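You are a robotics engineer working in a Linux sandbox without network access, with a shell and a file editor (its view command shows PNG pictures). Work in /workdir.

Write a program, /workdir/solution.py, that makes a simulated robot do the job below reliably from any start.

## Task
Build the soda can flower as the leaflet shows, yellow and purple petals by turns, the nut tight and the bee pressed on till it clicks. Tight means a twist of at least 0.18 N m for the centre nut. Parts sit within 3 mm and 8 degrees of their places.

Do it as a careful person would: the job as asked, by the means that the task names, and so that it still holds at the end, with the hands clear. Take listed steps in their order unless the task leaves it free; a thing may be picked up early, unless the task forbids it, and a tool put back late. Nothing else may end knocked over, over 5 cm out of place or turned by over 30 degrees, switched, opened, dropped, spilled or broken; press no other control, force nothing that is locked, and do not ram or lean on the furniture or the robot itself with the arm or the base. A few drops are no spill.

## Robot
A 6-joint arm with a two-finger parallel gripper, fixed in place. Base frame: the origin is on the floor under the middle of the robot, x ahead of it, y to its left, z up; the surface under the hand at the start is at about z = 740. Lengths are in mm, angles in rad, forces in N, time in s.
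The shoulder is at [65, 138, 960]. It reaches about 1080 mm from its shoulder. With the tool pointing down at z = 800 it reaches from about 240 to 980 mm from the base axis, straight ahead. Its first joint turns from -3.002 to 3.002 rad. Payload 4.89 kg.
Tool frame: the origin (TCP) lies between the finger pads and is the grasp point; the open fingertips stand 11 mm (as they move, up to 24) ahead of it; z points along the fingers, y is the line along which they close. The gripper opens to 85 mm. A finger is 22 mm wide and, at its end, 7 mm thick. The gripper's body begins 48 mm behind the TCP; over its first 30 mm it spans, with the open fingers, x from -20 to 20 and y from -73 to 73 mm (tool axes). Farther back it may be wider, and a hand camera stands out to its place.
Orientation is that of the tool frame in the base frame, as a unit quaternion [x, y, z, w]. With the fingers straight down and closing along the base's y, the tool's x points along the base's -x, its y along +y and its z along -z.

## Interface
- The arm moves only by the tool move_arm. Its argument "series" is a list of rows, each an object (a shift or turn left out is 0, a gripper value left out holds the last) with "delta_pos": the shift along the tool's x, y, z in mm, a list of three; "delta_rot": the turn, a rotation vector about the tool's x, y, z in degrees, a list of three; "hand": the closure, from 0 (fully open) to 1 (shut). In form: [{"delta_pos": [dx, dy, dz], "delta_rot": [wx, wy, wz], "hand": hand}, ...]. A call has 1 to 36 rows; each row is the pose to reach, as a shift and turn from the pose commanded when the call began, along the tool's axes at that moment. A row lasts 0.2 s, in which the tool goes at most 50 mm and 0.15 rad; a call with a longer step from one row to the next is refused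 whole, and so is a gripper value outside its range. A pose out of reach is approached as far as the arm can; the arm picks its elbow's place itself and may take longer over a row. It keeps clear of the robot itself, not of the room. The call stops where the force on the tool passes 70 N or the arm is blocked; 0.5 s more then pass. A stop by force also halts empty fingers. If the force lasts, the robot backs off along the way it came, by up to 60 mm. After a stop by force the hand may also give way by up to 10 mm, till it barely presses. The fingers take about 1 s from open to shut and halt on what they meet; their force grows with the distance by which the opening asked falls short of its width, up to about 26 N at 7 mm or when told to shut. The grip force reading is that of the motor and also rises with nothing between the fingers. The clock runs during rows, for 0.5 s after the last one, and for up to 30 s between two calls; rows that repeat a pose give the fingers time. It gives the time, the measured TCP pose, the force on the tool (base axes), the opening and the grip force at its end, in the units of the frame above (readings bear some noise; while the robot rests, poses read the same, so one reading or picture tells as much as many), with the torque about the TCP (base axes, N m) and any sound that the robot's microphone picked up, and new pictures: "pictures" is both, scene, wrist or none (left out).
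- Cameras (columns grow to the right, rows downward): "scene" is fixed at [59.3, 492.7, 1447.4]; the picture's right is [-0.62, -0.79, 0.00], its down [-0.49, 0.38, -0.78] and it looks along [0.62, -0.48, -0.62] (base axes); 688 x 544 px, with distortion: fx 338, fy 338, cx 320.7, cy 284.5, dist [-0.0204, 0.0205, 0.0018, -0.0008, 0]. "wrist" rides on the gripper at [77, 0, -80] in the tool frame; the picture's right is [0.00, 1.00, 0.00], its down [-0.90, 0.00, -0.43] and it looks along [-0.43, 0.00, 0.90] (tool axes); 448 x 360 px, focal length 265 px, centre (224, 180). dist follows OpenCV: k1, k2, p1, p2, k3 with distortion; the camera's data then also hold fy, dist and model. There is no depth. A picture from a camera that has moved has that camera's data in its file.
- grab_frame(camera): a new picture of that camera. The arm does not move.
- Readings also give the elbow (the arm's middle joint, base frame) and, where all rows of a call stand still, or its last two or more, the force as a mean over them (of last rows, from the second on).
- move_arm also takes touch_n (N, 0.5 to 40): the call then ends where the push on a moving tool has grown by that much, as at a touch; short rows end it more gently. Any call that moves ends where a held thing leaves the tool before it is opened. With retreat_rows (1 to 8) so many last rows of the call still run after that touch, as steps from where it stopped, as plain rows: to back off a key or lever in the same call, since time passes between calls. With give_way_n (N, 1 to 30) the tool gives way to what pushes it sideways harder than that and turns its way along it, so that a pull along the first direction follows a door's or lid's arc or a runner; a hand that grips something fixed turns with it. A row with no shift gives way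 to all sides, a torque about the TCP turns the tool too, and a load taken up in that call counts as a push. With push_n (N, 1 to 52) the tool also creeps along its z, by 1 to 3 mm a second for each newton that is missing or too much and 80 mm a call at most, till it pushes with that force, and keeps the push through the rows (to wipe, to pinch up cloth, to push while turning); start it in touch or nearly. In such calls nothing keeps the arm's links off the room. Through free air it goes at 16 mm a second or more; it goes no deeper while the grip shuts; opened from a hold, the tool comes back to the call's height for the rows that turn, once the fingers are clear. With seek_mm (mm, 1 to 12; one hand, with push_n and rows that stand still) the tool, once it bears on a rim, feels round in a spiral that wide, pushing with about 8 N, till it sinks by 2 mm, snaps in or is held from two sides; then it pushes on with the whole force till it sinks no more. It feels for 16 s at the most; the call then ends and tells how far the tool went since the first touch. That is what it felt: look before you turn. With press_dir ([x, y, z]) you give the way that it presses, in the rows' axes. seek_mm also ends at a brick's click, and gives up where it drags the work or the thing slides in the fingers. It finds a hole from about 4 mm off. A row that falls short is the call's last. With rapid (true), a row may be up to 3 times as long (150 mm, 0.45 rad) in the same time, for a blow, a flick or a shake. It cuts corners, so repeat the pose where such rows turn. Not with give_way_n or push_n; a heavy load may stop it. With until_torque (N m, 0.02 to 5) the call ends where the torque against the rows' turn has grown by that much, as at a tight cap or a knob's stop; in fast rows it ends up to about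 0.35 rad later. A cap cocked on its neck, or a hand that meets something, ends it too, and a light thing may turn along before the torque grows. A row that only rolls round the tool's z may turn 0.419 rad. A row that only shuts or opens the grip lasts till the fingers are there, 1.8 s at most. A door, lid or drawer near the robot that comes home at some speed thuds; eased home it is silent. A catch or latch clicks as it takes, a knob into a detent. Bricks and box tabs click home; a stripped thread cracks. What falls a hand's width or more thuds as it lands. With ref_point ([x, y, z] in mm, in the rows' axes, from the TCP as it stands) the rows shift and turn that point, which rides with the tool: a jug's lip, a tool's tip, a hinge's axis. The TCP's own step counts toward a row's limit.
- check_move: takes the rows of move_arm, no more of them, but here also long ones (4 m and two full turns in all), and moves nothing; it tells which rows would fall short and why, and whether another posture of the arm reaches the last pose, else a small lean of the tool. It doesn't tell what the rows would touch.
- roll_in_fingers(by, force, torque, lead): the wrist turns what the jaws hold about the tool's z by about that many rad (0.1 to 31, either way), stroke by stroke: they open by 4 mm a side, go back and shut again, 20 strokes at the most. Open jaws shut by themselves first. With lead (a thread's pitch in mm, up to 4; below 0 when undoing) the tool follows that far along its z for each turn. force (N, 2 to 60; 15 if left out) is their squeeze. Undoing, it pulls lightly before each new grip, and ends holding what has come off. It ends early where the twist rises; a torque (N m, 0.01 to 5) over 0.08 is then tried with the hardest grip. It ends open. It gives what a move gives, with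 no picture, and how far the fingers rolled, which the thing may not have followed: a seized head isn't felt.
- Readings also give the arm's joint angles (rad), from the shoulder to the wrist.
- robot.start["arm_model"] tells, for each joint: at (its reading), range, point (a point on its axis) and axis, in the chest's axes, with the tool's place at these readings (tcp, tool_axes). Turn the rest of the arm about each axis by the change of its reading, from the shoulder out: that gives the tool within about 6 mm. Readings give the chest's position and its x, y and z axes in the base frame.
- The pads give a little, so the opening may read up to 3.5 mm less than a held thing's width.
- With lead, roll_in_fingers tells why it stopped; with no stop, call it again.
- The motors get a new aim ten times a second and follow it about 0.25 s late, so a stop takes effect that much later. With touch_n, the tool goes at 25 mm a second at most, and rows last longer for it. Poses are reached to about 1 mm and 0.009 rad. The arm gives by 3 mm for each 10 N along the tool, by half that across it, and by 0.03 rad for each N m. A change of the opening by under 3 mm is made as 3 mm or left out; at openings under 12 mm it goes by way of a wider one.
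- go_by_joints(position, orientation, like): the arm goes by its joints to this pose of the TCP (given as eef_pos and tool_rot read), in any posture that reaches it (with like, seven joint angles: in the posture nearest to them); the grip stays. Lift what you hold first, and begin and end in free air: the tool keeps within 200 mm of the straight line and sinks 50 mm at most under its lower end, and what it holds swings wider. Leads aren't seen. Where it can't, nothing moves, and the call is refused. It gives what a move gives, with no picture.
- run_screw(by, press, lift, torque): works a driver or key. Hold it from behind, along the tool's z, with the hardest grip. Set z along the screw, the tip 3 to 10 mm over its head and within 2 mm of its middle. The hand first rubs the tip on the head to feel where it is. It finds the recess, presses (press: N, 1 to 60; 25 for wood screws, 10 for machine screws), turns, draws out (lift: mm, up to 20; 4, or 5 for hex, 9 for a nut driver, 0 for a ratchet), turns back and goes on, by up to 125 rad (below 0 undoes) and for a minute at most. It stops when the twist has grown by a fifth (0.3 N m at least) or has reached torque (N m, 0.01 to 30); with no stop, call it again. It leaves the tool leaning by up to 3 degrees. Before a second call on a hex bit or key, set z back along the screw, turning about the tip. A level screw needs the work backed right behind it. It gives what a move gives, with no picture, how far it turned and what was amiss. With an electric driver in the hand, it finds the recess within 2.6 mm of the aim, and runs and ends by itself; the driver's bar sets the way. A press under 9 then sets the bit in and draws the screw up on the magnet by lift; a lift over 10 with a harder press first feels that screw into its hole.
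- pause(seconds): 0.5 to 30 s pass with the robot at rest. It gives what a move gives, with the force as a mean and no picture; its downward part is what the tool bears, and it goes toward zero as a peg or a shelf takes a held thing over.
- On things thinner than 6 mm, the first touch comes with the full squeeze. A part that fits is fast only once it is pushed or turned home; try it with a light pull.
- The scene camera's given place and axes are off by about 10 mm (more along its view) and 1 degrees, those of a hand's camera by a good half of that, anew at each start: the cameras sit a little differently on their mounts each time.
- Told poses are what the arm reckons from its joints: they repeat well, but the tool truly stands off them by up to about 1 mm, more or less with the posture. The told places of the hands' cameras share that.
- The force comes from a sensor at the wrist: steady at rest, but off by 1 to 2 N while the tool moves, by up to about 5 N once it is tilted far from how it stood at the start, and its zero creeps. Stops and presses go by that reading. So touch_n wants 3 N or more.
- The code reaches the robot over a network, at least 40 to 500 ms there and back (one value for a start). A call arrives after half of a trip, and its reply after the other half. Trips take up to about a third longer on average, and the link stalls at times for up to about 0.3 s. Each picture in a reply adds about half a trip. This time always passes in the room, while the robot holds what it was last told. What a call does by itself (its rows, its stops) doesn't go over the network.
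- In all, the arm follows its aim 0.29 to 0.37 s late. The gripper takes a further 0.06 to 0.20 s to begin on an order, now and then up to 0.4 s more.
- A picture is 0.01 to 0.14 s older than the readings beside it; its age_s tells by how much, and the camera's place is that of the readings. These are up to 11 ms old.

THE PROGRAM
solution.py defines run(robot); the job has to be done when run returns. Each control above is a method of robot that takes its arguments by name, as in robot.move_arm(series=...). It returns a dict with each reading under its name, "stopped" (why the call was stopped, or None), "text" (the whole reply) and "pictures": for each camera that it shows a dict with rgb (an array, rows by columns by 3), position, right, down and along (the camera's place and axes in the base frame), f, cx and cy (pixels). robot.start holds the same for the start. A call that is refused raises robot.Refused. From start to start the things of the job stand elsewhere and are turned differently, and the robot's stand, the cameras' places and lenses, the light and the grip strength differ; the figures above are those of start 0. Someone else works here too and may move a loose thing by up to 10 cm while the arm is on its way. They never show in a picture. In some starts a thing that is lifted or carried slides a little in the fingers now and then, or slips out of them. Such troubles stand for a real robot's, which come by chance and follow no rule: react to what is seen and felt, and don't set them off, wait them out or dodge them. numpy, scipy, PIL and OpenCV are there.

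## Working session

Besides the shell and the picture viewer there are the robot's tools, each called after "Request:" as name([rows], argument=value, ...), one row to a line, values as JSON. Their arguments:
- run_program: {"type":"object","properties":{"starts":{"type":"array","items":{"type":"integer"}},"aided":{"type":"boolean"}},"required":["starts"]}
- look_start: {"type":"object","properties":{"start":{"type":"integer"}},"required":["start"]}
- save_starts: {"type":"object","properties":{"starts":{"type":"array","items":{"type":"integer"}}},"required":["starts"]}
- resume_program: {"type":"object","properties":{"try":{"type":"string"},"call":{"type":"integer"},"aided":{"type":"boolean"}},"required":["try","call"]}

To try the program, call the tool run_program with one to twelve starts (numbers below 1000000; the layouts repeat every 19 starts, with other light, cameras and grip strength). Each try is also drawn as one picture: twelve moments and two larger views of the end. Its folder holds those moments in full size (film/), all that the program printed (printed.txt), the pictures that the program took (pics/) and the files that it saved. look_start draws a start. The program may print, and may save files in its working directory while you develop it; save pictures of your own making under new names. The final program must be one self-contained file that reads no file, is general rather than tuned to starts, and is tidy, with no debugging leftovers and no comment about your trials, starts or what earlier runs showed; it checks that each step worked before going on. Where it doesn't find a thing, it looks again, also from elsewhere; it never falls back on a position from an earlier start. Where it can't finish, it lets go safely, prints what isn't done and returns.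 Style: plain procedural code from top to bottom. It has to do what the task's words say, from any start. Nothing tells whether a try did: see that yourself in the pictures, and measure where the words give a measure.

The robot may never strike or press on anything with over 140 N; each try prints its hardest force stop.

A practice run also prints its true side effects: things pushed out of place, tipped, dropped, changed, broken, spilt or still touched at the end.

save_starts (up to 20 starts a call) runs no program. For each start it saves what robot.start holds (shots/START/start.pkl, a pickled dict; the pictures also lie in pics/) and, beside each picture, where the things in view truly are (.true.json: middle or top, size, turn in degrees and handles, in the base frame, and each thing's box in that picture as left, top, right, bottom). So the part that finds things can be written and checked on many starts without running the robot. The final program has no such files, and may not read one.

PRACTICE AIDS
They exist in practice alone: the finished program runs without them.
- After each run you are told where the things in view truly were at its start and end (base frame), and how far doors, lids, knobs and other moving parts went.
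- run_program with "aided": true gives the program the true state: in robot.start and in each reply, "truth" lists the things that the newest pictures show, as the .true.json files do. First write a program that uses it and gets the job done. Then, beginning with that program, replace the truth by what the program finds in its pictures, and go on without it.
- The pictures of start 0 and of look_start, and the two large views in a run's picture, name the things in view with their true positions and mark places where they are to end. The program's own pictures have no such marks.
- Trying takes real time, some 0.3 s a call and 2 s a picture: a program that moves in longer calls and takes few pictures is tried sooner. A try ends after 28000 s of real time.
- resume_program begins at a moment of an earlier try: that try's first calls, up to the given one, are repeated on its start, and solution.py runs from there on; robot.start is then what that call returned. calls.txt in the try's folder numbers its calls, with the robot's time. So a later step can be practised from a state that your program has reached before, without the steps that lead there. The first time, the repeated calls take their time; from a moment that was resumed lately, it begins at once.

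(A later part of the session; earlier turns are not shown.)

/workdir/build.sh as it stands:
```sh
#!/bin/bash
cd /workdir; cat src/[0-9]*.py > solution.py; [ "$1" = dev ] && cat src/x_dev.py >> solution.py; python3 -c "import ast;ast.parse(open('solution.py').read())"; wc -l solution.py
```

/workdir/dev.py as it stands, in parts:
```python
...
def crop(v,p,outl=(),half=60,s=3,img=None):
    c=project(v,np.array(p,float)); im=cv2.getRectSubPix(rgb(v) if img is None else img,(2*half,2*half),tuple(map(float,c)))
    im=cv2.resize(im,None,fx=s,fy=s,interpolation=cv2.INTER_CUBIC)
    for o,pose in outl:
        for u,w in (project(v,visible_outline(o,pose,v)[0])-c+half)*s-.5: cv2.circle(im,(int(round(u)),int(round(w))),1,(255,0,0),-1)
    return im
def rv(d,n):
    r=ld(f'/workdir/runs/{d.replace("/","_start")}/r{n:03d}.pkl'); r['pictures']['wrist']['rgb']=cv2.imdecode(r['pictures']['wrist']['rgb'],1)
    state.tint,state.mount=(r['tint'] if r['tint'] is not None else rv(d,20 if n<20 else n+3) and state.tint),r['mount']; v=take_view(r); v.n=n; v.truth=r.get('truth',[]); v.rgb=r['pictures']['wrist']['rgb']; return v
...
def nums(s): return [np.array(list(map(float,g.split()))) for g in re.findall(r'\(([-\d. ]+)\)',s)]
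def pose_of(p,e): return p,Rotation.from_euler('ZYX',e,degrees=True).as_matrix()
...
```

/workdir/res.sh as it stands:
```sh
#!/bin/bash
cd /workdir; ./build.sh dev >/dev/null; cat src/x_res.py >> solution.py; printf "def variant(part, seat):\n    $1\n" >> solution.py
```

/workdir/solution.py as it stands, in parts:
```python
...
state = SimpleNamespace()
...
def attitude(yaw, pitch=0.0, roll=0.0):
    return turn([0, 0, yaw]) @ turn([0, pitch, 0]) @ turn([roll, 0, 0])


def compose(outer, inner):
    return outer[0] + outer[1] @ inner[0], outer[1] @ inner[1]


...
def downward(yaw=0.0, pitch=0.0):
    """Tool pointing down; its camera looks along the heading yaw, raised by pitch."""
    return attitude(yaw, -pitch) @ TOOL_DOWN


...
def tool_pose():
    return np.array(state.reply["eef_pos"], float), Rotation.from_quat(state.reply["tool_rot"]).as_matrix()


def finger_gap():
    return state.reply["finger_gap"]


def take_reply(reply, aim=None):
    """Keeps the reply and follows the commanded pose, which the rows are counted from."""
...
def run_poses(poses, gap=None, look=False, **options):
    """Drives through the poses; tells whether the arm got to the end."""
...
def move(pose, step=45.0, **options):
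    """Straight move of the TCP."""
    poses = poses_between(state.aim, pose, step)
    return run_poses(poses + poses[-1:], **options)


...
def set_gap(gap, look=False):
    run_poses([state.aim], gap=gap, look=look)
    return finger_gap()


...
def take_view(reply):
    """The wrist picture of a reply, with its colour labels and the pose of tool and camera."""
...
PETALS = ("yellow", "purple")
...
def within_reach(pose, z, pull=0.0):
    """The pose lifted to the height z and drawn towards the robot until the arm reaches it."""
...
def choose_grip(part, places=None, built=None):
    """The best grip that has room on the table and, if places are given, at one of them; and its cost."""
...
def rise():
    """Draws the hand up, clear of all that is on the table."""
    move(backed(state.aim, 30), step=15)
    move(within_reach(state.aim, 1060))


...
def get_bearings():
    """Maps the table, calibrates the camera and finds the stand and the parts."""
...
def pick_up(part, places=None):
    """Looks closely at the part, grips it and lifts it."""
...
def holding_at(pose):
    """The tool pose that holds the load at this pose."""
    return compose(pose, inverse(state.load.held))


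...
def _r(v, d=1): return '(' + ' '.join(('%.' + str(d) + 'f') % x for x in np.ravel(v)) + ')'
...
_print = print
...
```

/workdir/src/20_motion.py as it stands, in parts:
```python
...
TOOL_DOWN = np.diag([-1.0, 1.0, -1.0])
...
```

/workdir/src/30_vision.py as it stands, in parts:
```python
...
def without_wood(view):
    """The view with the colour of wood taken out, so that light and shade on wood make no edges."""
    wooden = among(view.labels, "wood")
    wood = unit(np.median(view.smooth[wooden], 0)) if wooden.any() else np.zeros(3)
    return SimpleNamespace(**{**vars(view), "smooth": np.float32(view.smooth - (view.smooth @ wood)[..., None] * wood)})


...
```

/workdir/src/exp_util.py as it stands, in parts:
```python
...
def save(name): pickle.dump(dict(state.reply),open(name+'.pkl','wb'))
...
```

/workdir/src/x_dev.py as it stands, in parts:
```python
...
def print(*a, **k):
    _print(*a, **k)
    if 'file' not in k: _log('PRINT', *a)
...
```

Request:
resume_program(try="029_start44", call=421, aided=true)

```text
start 44: the program ran to its end; ended at 1009 s after 41 calls; force stops 0; side effects: none; picture: runs/030_start44/film.png
truly, at the start (base frame, mm): stem stand middle [648.0, -180.0, 837.0], turned 92.0 degrees; bamboo spacer middle [561.0, -431.0, 748.0], turned -9.0 degrees; collar with leaves middle [722.0, -337.0, 747.0], turned -89.0 degrees; bamboo spacer middle [427.0, -166.0, 748.0], turned -77.0 degrees; collar with leaves middle [856.0, -370.0, 747.0], turned -79.0 degrees; bamboo spacer middle [528.0, -159.0, 748.0], turned -115.0 degrees; five-pointed calyx middle [635.0, -533.0, 748.0], turned -90.0 degrees; slotted hub middle [553.0, -340.0, 753.0], turned -11.0 degrees; can bottom dome middle [436.0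, -252.0, 748.0], turned -75.0 degrees; yellow petal middle [558.0, 257.0, 761.0], turned 1.0 degrees; yellow petal middle [559.0, 215.0, 761.0], turned 1.0 degrees; yellow petal middle [560.0, 173.0, 761.0], turned 1.0 degrees; yellow petal middle [575.0, -1.0, 743.0], turned 98.0 degrees; yellow petal middle [561.0, 89.0, 761.0], turned 1.0 degrees; purple petal middle [722.0, 270.0, 743.0], turned 173.0 degrees; purple petal middle [679.0, 197.0, 761.0], turned 0.0 degrees
truly, at the end (base frame, mm): stem stand middle [648.0, -179.0, 837.0], turned 92.0 degrees; collar with leaves middle [647.0, -179.0, 814.0], turned -14.0 degrees; bamboo spacer middle [648.0, -179.0, 828.0], turned -49.0 degrees; collar with leaves middle [649.0, -179.0, 842.0], turned 161.0 degrees; bamboo spacer middle [647.0, -179.0, 800.0], turned -94.0 degrees; slotted hub middle [649.0, -179.0, 892.0], turned 23.0 degrees; can bottom dome middle [436.0, -252.0, 748.0], turned -75.0 degrees; yellow petal middle [579.0, -210.0, 894.0], turned -157.0 degrees; yellow petal middle [688.0, -114.0, 894.0], turned 59.0 degrees; yellow petal middle [655.0, -255.0, 895.0], turned -85.0 degrees; yellow petal middle [598.0, -122.0, 893.0], turned 131.0 degrees; yellow petal middle [723.0, -196.0, 894.0], turned -13.0 degrees; purple petal middle [574.0, -163.0, 893.0], turned 167.0 degrees; purple petal middle [610.0, -245.0, 894.0], turned -121.0 degrees; purple petal middle [623.0, -112.0, 905.0], turned 118.0 degrees; purple petal middle [732.0, -199.0, 754.0], turned -108.0 degrees
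at 10 16.7 [-0.1, 0.1, 0.6] h23:892/0 894/5 894/4 894/4 894/5 894/5 894/5 894/4 894/4 894/5
 gap 21.6 (0.1 -0.2 0.2 -0.0 0.1 -0.2 0.1 -0.0) [-0.4, -0.6, 0.6] h23:892/0 894/5 894/4 894/4 894/5 894/5 894/5 894/4 894/4 894/5
 gap 24.8 (-0.1 -0.2 0.1 -0.0 0.1 -0.2 0.1 -0.0) [-0.5, -0.3, -0.1] h23:892/0 894/5 894/4 894/4 894/5 894/5 894/5 894/4 894/4 894/5
at 10 15.2 [-0.7, 0.3, 0.0] h23:892/0 894/5 894/4 894/4 894/5 894/5 894/5 894/4 894/4 894/5
 gap 21.6 (-0.2 -0.1 -0.3 -0.1 -0.2 -0.1 -0.3 -0.0) [-0.3, -0.3, 0.2] h23:892/0 894/5 894/4 894/4 894/5 894/5 894/5 894/4 894/4 894/5
at 0 14 [-0.3, -0.3, 0.4] h23:892/0 894/5 894/4 894/4 894/5 894/5 894/5 894/4 894/4 894/5
 gap 21.6 (-0.2 0.0 -0.1 -0.0 -0.0 0.0 -0.1 -0.1) [-0.6, 0.0, 0.3] h23:892/0 894/5 894/4 894/4 894/5 894/5 894/5 894/4 894/4 894/5
at 0 12 [0.0, -0.3, 0.4] h23:892/0 894/5 894/4 894/4 894/5 894/5 894/5 894/4 894/4 894/5
 gap 21.6 (-0.4 0.3 -0.2 0.3 0.2 -0.1 -0.1 0.1) [0.2, 0.0, 0.7] h23:892/0 894/5 894/5 894/4 894/5 894/5 894/5 894/4 894/4 894/5
at 0 10 [-0.4, -0.5, -0.1] h25:893/1 893/6 898/2 899/5 893/6 908/14 898/4 894/5 895/2 915/14
 gap 21.6 (-0.4 0.3 0.0 -0.0 0.8 0.4 0.8 1.3) [0.2, -0.1, 0.9] h24:893/3 890/8 896/4 896/3 891/8 899/2 890/8 892/7 902/41 754/90
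 gap 25.2 (-1.3 1.3 0.6 -0.6 0.7 -0.1 1.7 0.5) [-0.4, -0.1, 1.5] h24:893/3 891/8 896/5 897/3 891/9 899/2 889/8 892/7 901/41 754/90
calls 41 time 1008.9
```

```bash
cd /workdir
./build.sh dev >/dev/null; cat >> solution.py <<'EOF'

def build():
    get_bearings()
    for k in range(8):
        parts = [p for p in state.loose if p.kind in PETALS]
        part = min(parts, key=lambda part: choose_grip(part)[1])
        pick_up(part); rise()
        pose = np.array([215., -470, 1090]), attitude(-90)
        move(holding_at(pose)); run_poses([state.aim], look=True); v = take_view(state.reply)
        def near(r):
            T = [t for t in r.get('truth', []) if 'petal' in t['name'] and t['centre'][1] < -300 and t['centre'][0] < 330 and t['centre'][2] > 30]
            return [(t['centre'], t['yaw'], t['tilt']) for t in T]
        out = [near(state.reply)]
        mode = k % 4
        gaps = {0: [19], 1: [85], 2: [7, 11, 15, 19], 3: [19]}[mode]
        if mode == 3: set_gap(9); out.append(finger_gap()); out.append(state.reply['gripper_force'])
        r = take_reply(state.robot.move_arm(series=[{'delta_pos': [0, 0, -0.6], 'hand': 1 - g / 85} for g in gaps], pictures='wrist'))
        out += [r['finger_gap'], near(r), near(state.robot.r.grab_frame(camera='wrist'))]
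        _print(mode, 'held z %.1f' % part.held[0][2], *out)
        state.load = None
        move(within_reach((np.array([420., -200, 1100]), state.aim[1]), 1060))
EOF
```

```text
(no output)
```

Request:
run_program(starts=[8,44], aided=true)

```text
start 8: the program ran to its end; ended at 331 s after 144 calls; force stops 0; side effects: flower yellow1 on the floor; flower yellow3 on the floor; flower yellow4 on the floor; flower purple1 on the floor; flower purple3 on the floor; flower purple4 on the floor; picture: runs/031_start8/film.png
truly, at the start (base frame, mm): stem stand middle [657.0, -150.0, 837.0], turned 91.0 degrees; bamboo spacer middle [450.0, -165.0, 748.0], turned 148.0 degrees; collar with leaves middle [792.0, -527.0, 747.0], turned -162.0 degrees; bamboo spacer middle [500.0, -326.0, 748.0], turned -83.0 degrees; collar with leaves middle [839.0, -411.0, 747.0], turned 0.0 degrees; bamboo spacer middle [377.0, -300.0, 748.0], turned 44.0 degrees; five-pointed calyx middle [563.0, -500.0, 748.0], turned -82.0 degrees; slotted hub middle [597.0, -332.0, 753.0], turned -100.0 degrees; can bottom dome middle [408.0, -79.0, 748.0], turned 156.0 degrees; yellow petal middle [376.0, 196.0, 743.0], turned 142.0 degrees; yellow petal middle [554.0, 197.0, 761.0], turned 0.0 degrees; yellow petal middle [457.0, 203.0, 743.0], turned 91.0 degrees; yellow petal middle [554.0, 113.0, 761.0], turned 0.0 degrees; yellow petal middle [447.0, 35.0, 743.0], turned -62.0 degrees; purple petal middle [663.0, 230.0, 761.0], turned 0.0 degrees; purple petal middle [663.0, 188.0, 761.0], turned 0.0 degrees
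truly, at the end (base frame, mm): stem stand middle [657.0, -150.0, 837.0], turned 91.0 degrees; bamboo spacer middle [450.0, -165.0, 748.0], turned 148.0 degrees; collar with leaves middle [792.0, -527.0, 747.0], turned -162.0 degrees; bamboo spacer middle [500.0, -326.0, 748.0], turned -83.0 degrees; collar with leaves middle [839.0, -411.0, 747.0], turned 0.0 degrees; bamboo spacer middle [377.0, -300.0, 748.0], turned 44.0 degrees; five-pointed calyx middle [563.0, -500.0, 748.0], turned -82.0 degrees; slotted hub middle [597.0, -332.0, 753.0], turned -100.0 degrees; can bottom dome middle [408.0, -79.0, 748.0], turned 156.0 degrees; yellow petal middle [376.0, 196.0, 743.0], turned 142.0 degrees; yellow petal middle [457.0, 203.0, 743.0], turned 91.0 degrees; yellow petal middle [-178.0, -218.0, 14.0], turned -59.0 degrees; purple petal middle [216.0, -233.0, 754.0], turned 101.0 degrees; purple petal middle [225.0, -51.0, 754.0], turned 77.0 degrees; centre nut middle [571.0, -7.0, 747.0], turned 99.0 degrees; bee cap middle [670.0, -469.0, 754.0], turned -66.0 degrees
0 held z 30.5 [] 18.4 [] []
1 held z 30.5 [] 85.1 [] []
2 held z 30.8 [([215.0, -502.0, 1092.0], -90.0, 1)] 19.3 [([138.0, -342.0, 132.0], 24.0, 128)] []
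3 held z 30.2 [([214.0, -502.0, 1092.0], -91.0, 0)] 12.8 17.0 18.7 [] []
0 held z 30.0 [([218.0, -503.0, 1096.0], -90.0, 1)] 18.4 [] []
1 held z 30.6 [] 85.1 [] []
2 held z 29.9 [([216.0, -502.0, 1095.0], -90.0, 1)] 18.7 [] []
3 held z 30.3 [([215.0, -501.0, 1095.0], -90.0, 1)] 12.8 17.2 18.7 [] []
The flower is built.
calls 136 time 330.7

start 44: the program ran to its end; ended at 356 s after 144 calls; force stops 0; side effects: flower yellow0 on the floor; flower yellow2 on the floor; flower yellow4 on the floor; flower purple2 on the floor; flower purple3 on the floor; picture: runs/031_start44/film.png
truly, at the start (base frame, mm): stem stand middle [648.0, -180.0, 837.0], turned 92.0 degrees; bamboo spacer middle [561.0, -431.0, 748.0], turned -9.0 degrees; collar with leaves middle [722.0, -337.0, 747.0], turned -89.0 degrees; bamboo spacer middle [427.0, -166.0, 748.0], turned -77.0 degrees; collar with leaves middle [856.0, -370.0, 747.0], turned -79.0 degrees; bamboo spacer middle [528.0, -159.0, 748.0], turned -115.0 degrees; five-pointed calyx middle [635.0, -533.0, 748.0], turned -90.0 degrees; slotted hub middle [553.0, -340.0, 753.0], turned -11.0 degrees; can bottom dome middle [436.0, -252.0, 748.0], turned -75.0 degrees; yellow petal middle [558.0, 257.0, 761.0], turned 1.0 degrees; yellow petal middle [559.0, 215.0, 761.0], turned 1.0 degrees; yellow petal middle [560.0, 173.0, 761.0], turned 1.0 degrees; yellow petal middle [575.0, -1.0, 743.0], turned 98.0 degrees; yellow petal middle [561.0, 89.0, 761.0], turned 1.0 degrees; purple petal middle [722.0, 270.0, 743.0], turned 173.0 degrees; purple petal middle [679.0, 197.0, 761.0], turned 0.0 degrees
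truly, at the end (base frame, mm): stem stand middle [648.0, -180.0, 837.0], turned 92.0 degrees; bamboo spacer middle [561.0, -431.0, 748.0], turned -9.0 degrees; collar with leaves middle [722.0, -337.0, 747.0], turned -89.0 degrees; bamboo spacer middle [427.0, -166.0, 748.0], turned -77.0 degrees; collar with leaves middle [856.0, -370.0, 747.0], turned -79.0 degrees; bamboo spacer middle [528.0, -159.0, 748.0], turned -115.0 degrees; five-pointed calyx middle [635.0, -533.0, 748.0], turned -90.0 degrees; slotted hub middle [553.0, -340.0, 753.0], turned -11.0 degrees; can bottom dome middle [436.0, -252.0, 748.0], turned -75.0 degrees; yellow petal middle [-186.0, -351.0, 14.0], turned 48.0 degrees; yellow petal middle [255.0, -311.0, 754.0], turned 83.0 degrees; yellow petal middle [575.0, -1.0, 743.0], turned 98.0 degrees; purple petal middle [722.0, 270.0, 743.0], turned 173.0 degrees; purple petal middle [221.0, -197.0, 754.0], turned 85.0 degrees; purple petal middle [-244.0, -144.0, 14.0], turned -115.0 degrees; purple petal middle [193.0, -176.0, 14.0], turned 61.0 degrees
0 held z 30.9 [] 18.8 [] []
1 held z 30.6 [] 85.2 [] []
2 held z 30.3 [([216.0, -501.0, 1094.0], -90.0, 1)] 19.2 [([272.0, -312.0, 92.0], 20.0, 63)] []
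3 held z 30.3 [([219.0, -502.0, 1093.0], -85.0, 1)] 12.8 22.4 18.8 [] [([99.0, -318.0, 31.0], 104.0, 90)]
0 held z 30.5 [([216.0, -502.0, 1091.0], -90.0, 2)] 18.8 [] []
1 held z 30.5 [([213.0, -502.0, 1091.0], -94.0, 1)] 84.8 [([255.0, -312.0, 754.0], 83.0, 179)] [([255.0, -312.0, 754.0], 83.0, 179)]
2 held z 30.6 [([220.0, -502.0, 1093.0], -85.0, 0), ([255.0, -312.0, 754.0], 83.0, 179)] 18.8 [([255.0, -312.0, 754.0], 83.0, 179)] [([255.0, -312.0, 754.0], 83.0, 179)]
3 held z 31.3 [([255.0, -312.0, 754.0], 83.0, 179)] 12.8 21.6 18.8 [([255.0, -311.0, 754.0], 83.0, 179)] [([255.0, -311.0, 754.0], 83.0, 179)]
The flower is built.
calls 136 time 355.4
```

```bash
cd /workdir && python3 - <<'EOF'
s=open('solution.py').read()
s=s.replace("pose = np.array([215., -470, 1090]), attitude(-90)\n        move(holding_at(pose))","pose = np.array([20., -480, 1250]), attitude(-90)\n        move((np.array([400., -400, 1150]), downward(-60))); move(holding_at(pose))")
s=s.replace("move(within_reach((np.array([420., -200, 1100]), state.aim[1]), 1060))","move((np.array([400., -400, 1150]), downward(-60)))")
s=s.replace("t['centre'][1] < -300 and t['centre'][0] < 330 and t['centre'][2] > 30","t['centre'][0] < 200 and t['centre'][2] > 25")
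s=s.replace("out = [near(state.reply)]","out = [_r(compose(tool_pose(), part.held)[0] + [0, -32, 2], 0)]")
open('solution.py','w').write(s)
EOF
```

```text
(no output)
```

Request:
run_program(starts=[8,44], aided=true)

```text
start 8: the program ran to its end; ended at 333 s after 152 calls; force stops 0; side effects: flower yellow1 on the floor; flower yellow3 on the floor; flower yellow4 on the floor; flower purple0 on the floor; flower purple1 on the floor; flower purple2 on the floor; picture: runs/032_start8/film.png
truly, at the start (base frame, mm): stem stand middle [657.0, -150.0, 837.0], turned 91.0 degrees; bamboo spacer middle [450.0, -165.0, 748.0], turned 148.0 degrees; collar with leaves middle [792.0, -527.0, 747.0], turned -162.0 degrees; bamboo spacer middle [500.0, -326.0, 748.0], turned -83.0 degrees; collar with leaves middle [839.0, -411.0, 747.0], turned 0.0 degrees; bamboo spacer middle [377.0, -300.0, 748.0], turned 44.0 degrees; five-pointed calyx middle [563.0, -500.0, 748.0], turned -82.0 degrees; slotted hub middle [597.0, -332.0, 753.0], turned -100.0 degrees; can bottom dome middle [408.0, -79.0, 748.0], turned 156.0 degrees; yellow petal middle [376.0, 196.0, 743.0], turned 142.0 degrees; yellow petal middle [554.0, 197.0, 761.0], turned 0.0 degrees; yellow petal middle [457.0, 203.0, 743.0], turned 91.0 degrees; yellow petal middle [554.0, 113.0, 761.0], turned 0.0 degrees; yellow petal middle [447.0, 35.0, 743.0], turned -62.0 degrees; purple petal middle [663.0, 230.0, 761.0], turned 0.0 degrees; purple petal middle [663.0, 188.0, 761.0], turned 0.0 degrees
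truly, at the end (base frame, mm): stem stand middle [657.0, -150.0, 837.0], turned 91.0 degrees; bamboo spacer middle [450.0, -165.0, 748.0], turned 148.0 degrees; collar with leaves middle [792.0, -527.0, 747.0], turned -162.0 degrees; bamboo spacer middle [500.0, -326.0, 748.0], turned -83.0 degrees; collar with leaves middle [839.0, -411.0, 747.0], turned 0.0 degrees; bamboo spacer middle [377.0, -300.0, 748.0], turned 44.0 degrees; five-pointed calyx middle [563.0, -500.0, 748.0], turned -82.0 degrees; slotted hub middle [597.0, -332.0, 753.0], turned -100.0 degrees; can bottom dome middle [408.0, -79.0, 748.0], turned 156.0 degrees; purple petal middle [-66.0, -603.0, 14.0], turned -64.0 degrees; centre nut middle [571.0, -7.0, 747.0], turned 99.0 degrees; bee cap middle [670.0, -469.0, 754.0], turned -66.0 degrees; bee pick middle [517.0, -625.0, 794.0], turned -90.0 degrees
0 held z 30.9 (160 -481 1205) 18.4 [] []
1 held z 30.1 (160 -481 1204) 85.1 [] []
2 held z 31.4 (158 -483 1202) 19.3 [] []
3 held z 30.0 (157 -483 1204) 12.8 17.2 18.7 [] []
0 held z 31.1 (156 -485 1205) 18.4 [] []
1 held z 30.3 (156 -484 1205) 85.1 [] []
2 held z 31.4 (160 -482 1204) 19.3 [] []
3 held z 30.8 (157 -483 1204) 12.8 16.9 18.7 [] []
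The flower is built.
calls 144 time 332.5

start 44: the program ran to its end; ended at 364 s after 152 calls; force stops 0; side effects: flower yellow0 on the floor; flower yellow1 on the floor; flower yellow2 on the floor; flower yellow4 on the floor; flower purple1 on the floor; flower purple2 on the floor; picture: runs/032_start44/film.png
truly, at the start (base frame, mm): stem stand middle [648.0, -180.0, 837.0], turned 92.0 degrees; bamboo spacer middle [561.0, -431.0, 748.0], turned -9.0 degrees; collar with leaves middle [722.0, -337.0, 747.0], turned -89.0 degrees; bamboo spacer middle [427.0, -166.0, 748.0], turned -77.0 degrees; collar with leaves middle [856.0, -370.0, 747.0], turned -79.0 degrees; bamboo spacer middle [528.0, -159.0, 748.0], turned -115.0 degrees; five-pointed calyx middle [635.0, -533.0, 748.0], turned -90.0 degrees; slotted hub middle [553.0, -340.0, 753.0], turned -11.0 degrees; can bottom dome middle [436.0, -252.0, 748.0], turned -75.0 degrees; yellow petal middle [558.0, 257.0, 761.0], turned 1.0 degrees; yellow petal middle [559.0, 215.0, 761.0], turned 1.0 degrees; yellow petal middle [560.0, 173.0, 761.0], turned 1.0 degrees; yellow petal middle [575.0, -1.0, 743.0], turned 98.0 degrees; yellow petal middle [561.0, 89.0, 761.0], turned 1.0 degrees; purple petal middle [722.0, 270.0, 743.0], turned 173.0 degrees; purple petal middle [679.0, 197.0, 761.0], turned 0.0 degrees
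truly, at the end (base frame, mm): stem stand middle [648.0, -180.0, 837.0], turned 92.0 degrees; bamboo spacer middle [561.0, -431.0, 748.0], turned -9.0 degrees; collar with leaves middle [722.0, -337.0, 747.0], turned -89.0 degrees; bamboo spacer middle [427.0, -166.0, 748.0], turned -77.0 degrees; collar with leaves middle [856.0, -370.0, 747.0], turned -79.0 degrees; bamboo spacer middle [528.0, -159.0, 748.0], turned -115.0 degrees; five-pointed calyx middle [635.0, -533.0, 748.0], turned -90.0 degrees; slotted hub middle [553.0, -340.0, 753.0], turned -11.0 degrees; can bottom dome middle [436.0, -252.0, 748.0], turned -75.0 degrees; yellow petal middle [-118.0, -533.0, 14.0], turned -156.0 degrees; yellow petal middle [575.0, -1.0, 743.0], turned 98.0 degrees; purple petal middle [722.0, 270.0, 743.0], turned 173.0 degrees; centre nut middle [473.0, 6.0, 747.0], turned 145.0 degrees; bee cap middle [374.0, -334.0, 754.0], turned -149.0 degrees; bee pick middle [517.0, -625.0, 794.0], turned -90.0 degrees
0 held z 30.8 (152 -485 1206) 18.8 [] []
1 held z 30.5 (151 -485 1206) 85.2 [] []
2 held z 30.7 (155 -484 1208) 19.2 [] []
3 held z 30.5 (151 -484 1206) 12.8 21.8 18.8 [] []
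0 held z 31.6 (152 -484 1206) 18.8 [([118.0, -475.0, 103.0], -78.0, 116)] []
1 held z 30.3 (151 -485 1205) 85.2 [] []
2 held z 30.8 (152 -484 1207) 18.8 [] []
3 held z 30.8 (154 -485 1207) 12.8 21.4 18.8 [] []
The flower is built.
calls 144 time 363.7
```

```bash
cd /workdir; python3 - <<'EOF'
import re,numpy as np
from dev import nums
rows=[]
for s,tz in ((8,-1.7),(4,-1.8),(44,-2.0),(46,-1.2)):
    L=open(f'runs/025_start{s}/log.txt').read().split('\n')
    for i,l in enumerate(L):
        if l.startswith('VARIANT'):
            f=nums(l)[0]; a=nums(L[i-1])[0]; b=nums(L[i-2])[0]; k=0
            while 'move' in L[i-1-k] and 'PIC' not in L[i-1-k]: k+=1
            yaw=np.radians(nums(L[i-1])[1][0]); d=a-b; dx=d[0]*np.cos(yaw)+d[1]*np.sin(yaw); dy=-d[0]*np.sin(yaw)+d[1]*np.cos(yaw)
            rows.append((f[2]-tz,f[2]-d[2]-1.3,dx,dy,f[1],k-2))
R=np.array(rows); print('final z err sd',R[:,0].std().round(2),'hover z err sd',R[:,1].std().round(2),'slope',np.polyfit(R[:,1],R[:,0],1).round(2),'step lateral sd',R[:,2:4].std(0).round(2),'attempts',R[:,5].mean().round(1),R[:,5].max())
EOF
```

```text
final z err sd 0.39 hover z err sd 0.26 slope [-0.83  0.02] step lateral sd [0.25 0.12] attempts 3.3 9.0
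```

```bash
cd /workdir && cat > t23.py <<'EOF'
from t22 import *
from PIL import Image
d='025/8'; ims=[]
L=open('runs/025_start8/log.txt').read().split('\n')
for n in (272,291):
    i=[k for k,l in enumerate(L) if l.startswith('    #%d '%n)][0]; p,e=nums(L[i+1])[:2]; p,R=pose_of(p,e); held=(p,TOOL_DOWN@R)
    v=rv(d,n); w=without_wood(v); pose=compose((v.p,v.R),held)
    ims.append(crop(v,pose[0]+pose[1]@[15,0,0],[(held_petal_outline,pose)],half=55,s=4)); ims.append(crop(v,pose[0]+pose[1]@[15,0,0],[],half=55,s=4,img=np.clip(128+1.5*w.smooth,0,255).astype(np.uint8)))
Image.fromarray(np.hstack(ims)).save('v/a.png')
EOF
python3 t23.py
```

```text
(no output)
```

View /workdir/v/a.png

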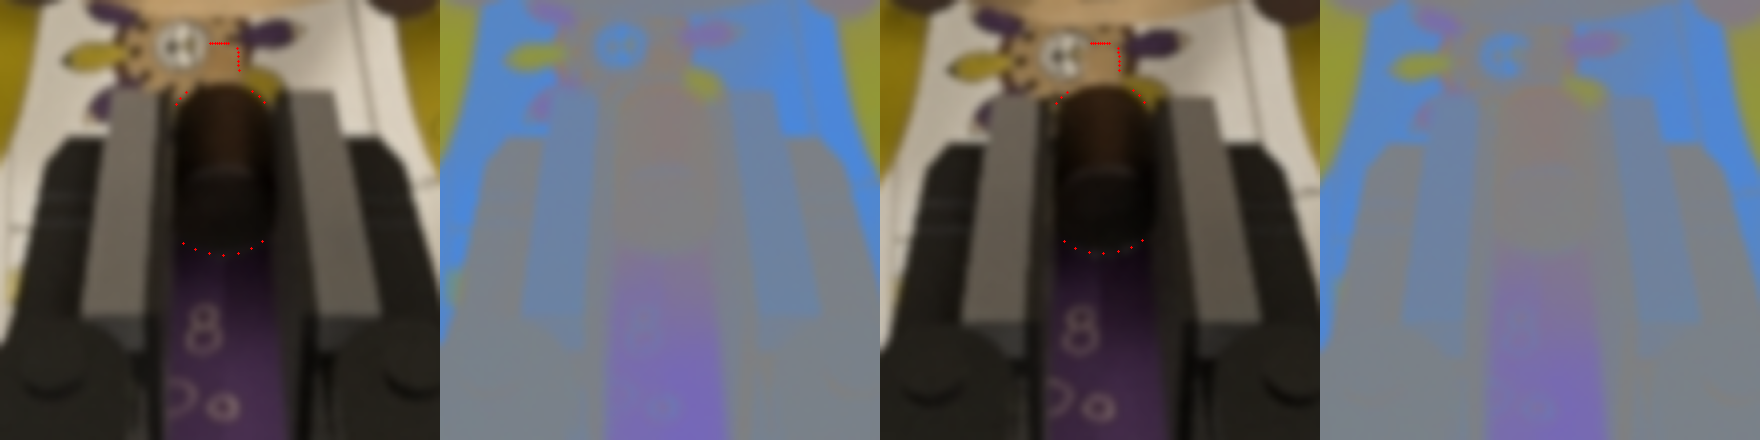

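```bash
cd /workdir && python3 - <<'EOF'
import glob,re
for d in sorted(glob.glob('runs/02[235]_start*')):
    L=open(d+'/log.txt').read().split('\n'); last=None
    for i,l in enumerate(L):
        if l.startswith('PRINT Setback') and ('slipped' in l or 'slid' in l) and l!=last:
            last=l; k=i
            while not L[k].startswith(' pick'): k-=1
            C=[x for x in L[k:i] if x.startswith('    #')]; g=[j for j,x in enumerate(C) if ' T ' in x][0]
            print(d[5:],l[19:36],'calls after grip',len(C)-g-2,'gap',C[-1].split(' g ')[1][:50])
EOF
```

```text
022_start1 leaves slipped ou calls after grip 3 gap 0.0 PIC stopped in row 10: the held thing left the
022_start10 hub has slid in t calls after grip 3 gap 23.9 PIC 
022_start15 hub has slid in t calls after grip 3 gap 24.1 PIC 
022_start15 nut has slid in t calls after grip 10 gap 26.1 PIC 
022_start16 dome slipped out  calls after grip 3 gap 47.5 PIC stopped in row 1: the held thing left the
022_start3 hub has slid in t calls after grip 3 gap 24.0 PIC 
022_start6 spacer has slid i calls after grip 3 gap 15.6 PIC 
022_start6 spacer slipped ou calls after grip 3 gap 0.0 PIC stopped in row 6: the held thing left the 
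023_start20 yellow slipped ou calls after grip 1 gap 0.0  stopped in row 5: the held thing left the too
023_start21 calyx slipped out calls after grip 3 gap 0.0 PIC stopped in row 5: the held thing left the 
023_start22 yellow has slid i calls after grip 3 gap 12.8 PIC 
023_start22 nut slipped out o calls after grip 1 gap 0.0  stopped in row 5: the held thing left the too
023_start26 dome slipped out  calls after grip 1 gap 46.0  stopped in row 5: the held thing left the to
023_start32 purple slipped ou calls after grip 3 gap 0.0 PIC stopped in row 4: the held thing left the 
023_start34 hub has slid in t calls after grip 3 gap 24.0 PIC 
023_start36 hub has slid in t calls after grip 3 gap 24.0 PIC 
023_start36 yellow slipped ou calls after grip 3 gap 0.0  stopped in row 18: the held thing left the to
025_start46 hub slipped out o calls after grip 1 gap 0.0  stopped in row 5: the held thing left the too
025_start46 purple has slid i calls after grip 6 gap 12.7 PIC 
025_start46 purple slipped ou calls after grip 9 gap 0.0  stopped in row 12: the held thing left the to
025_start8 purple has slid i calls after grip 4 gap 12.8 PIC 
```

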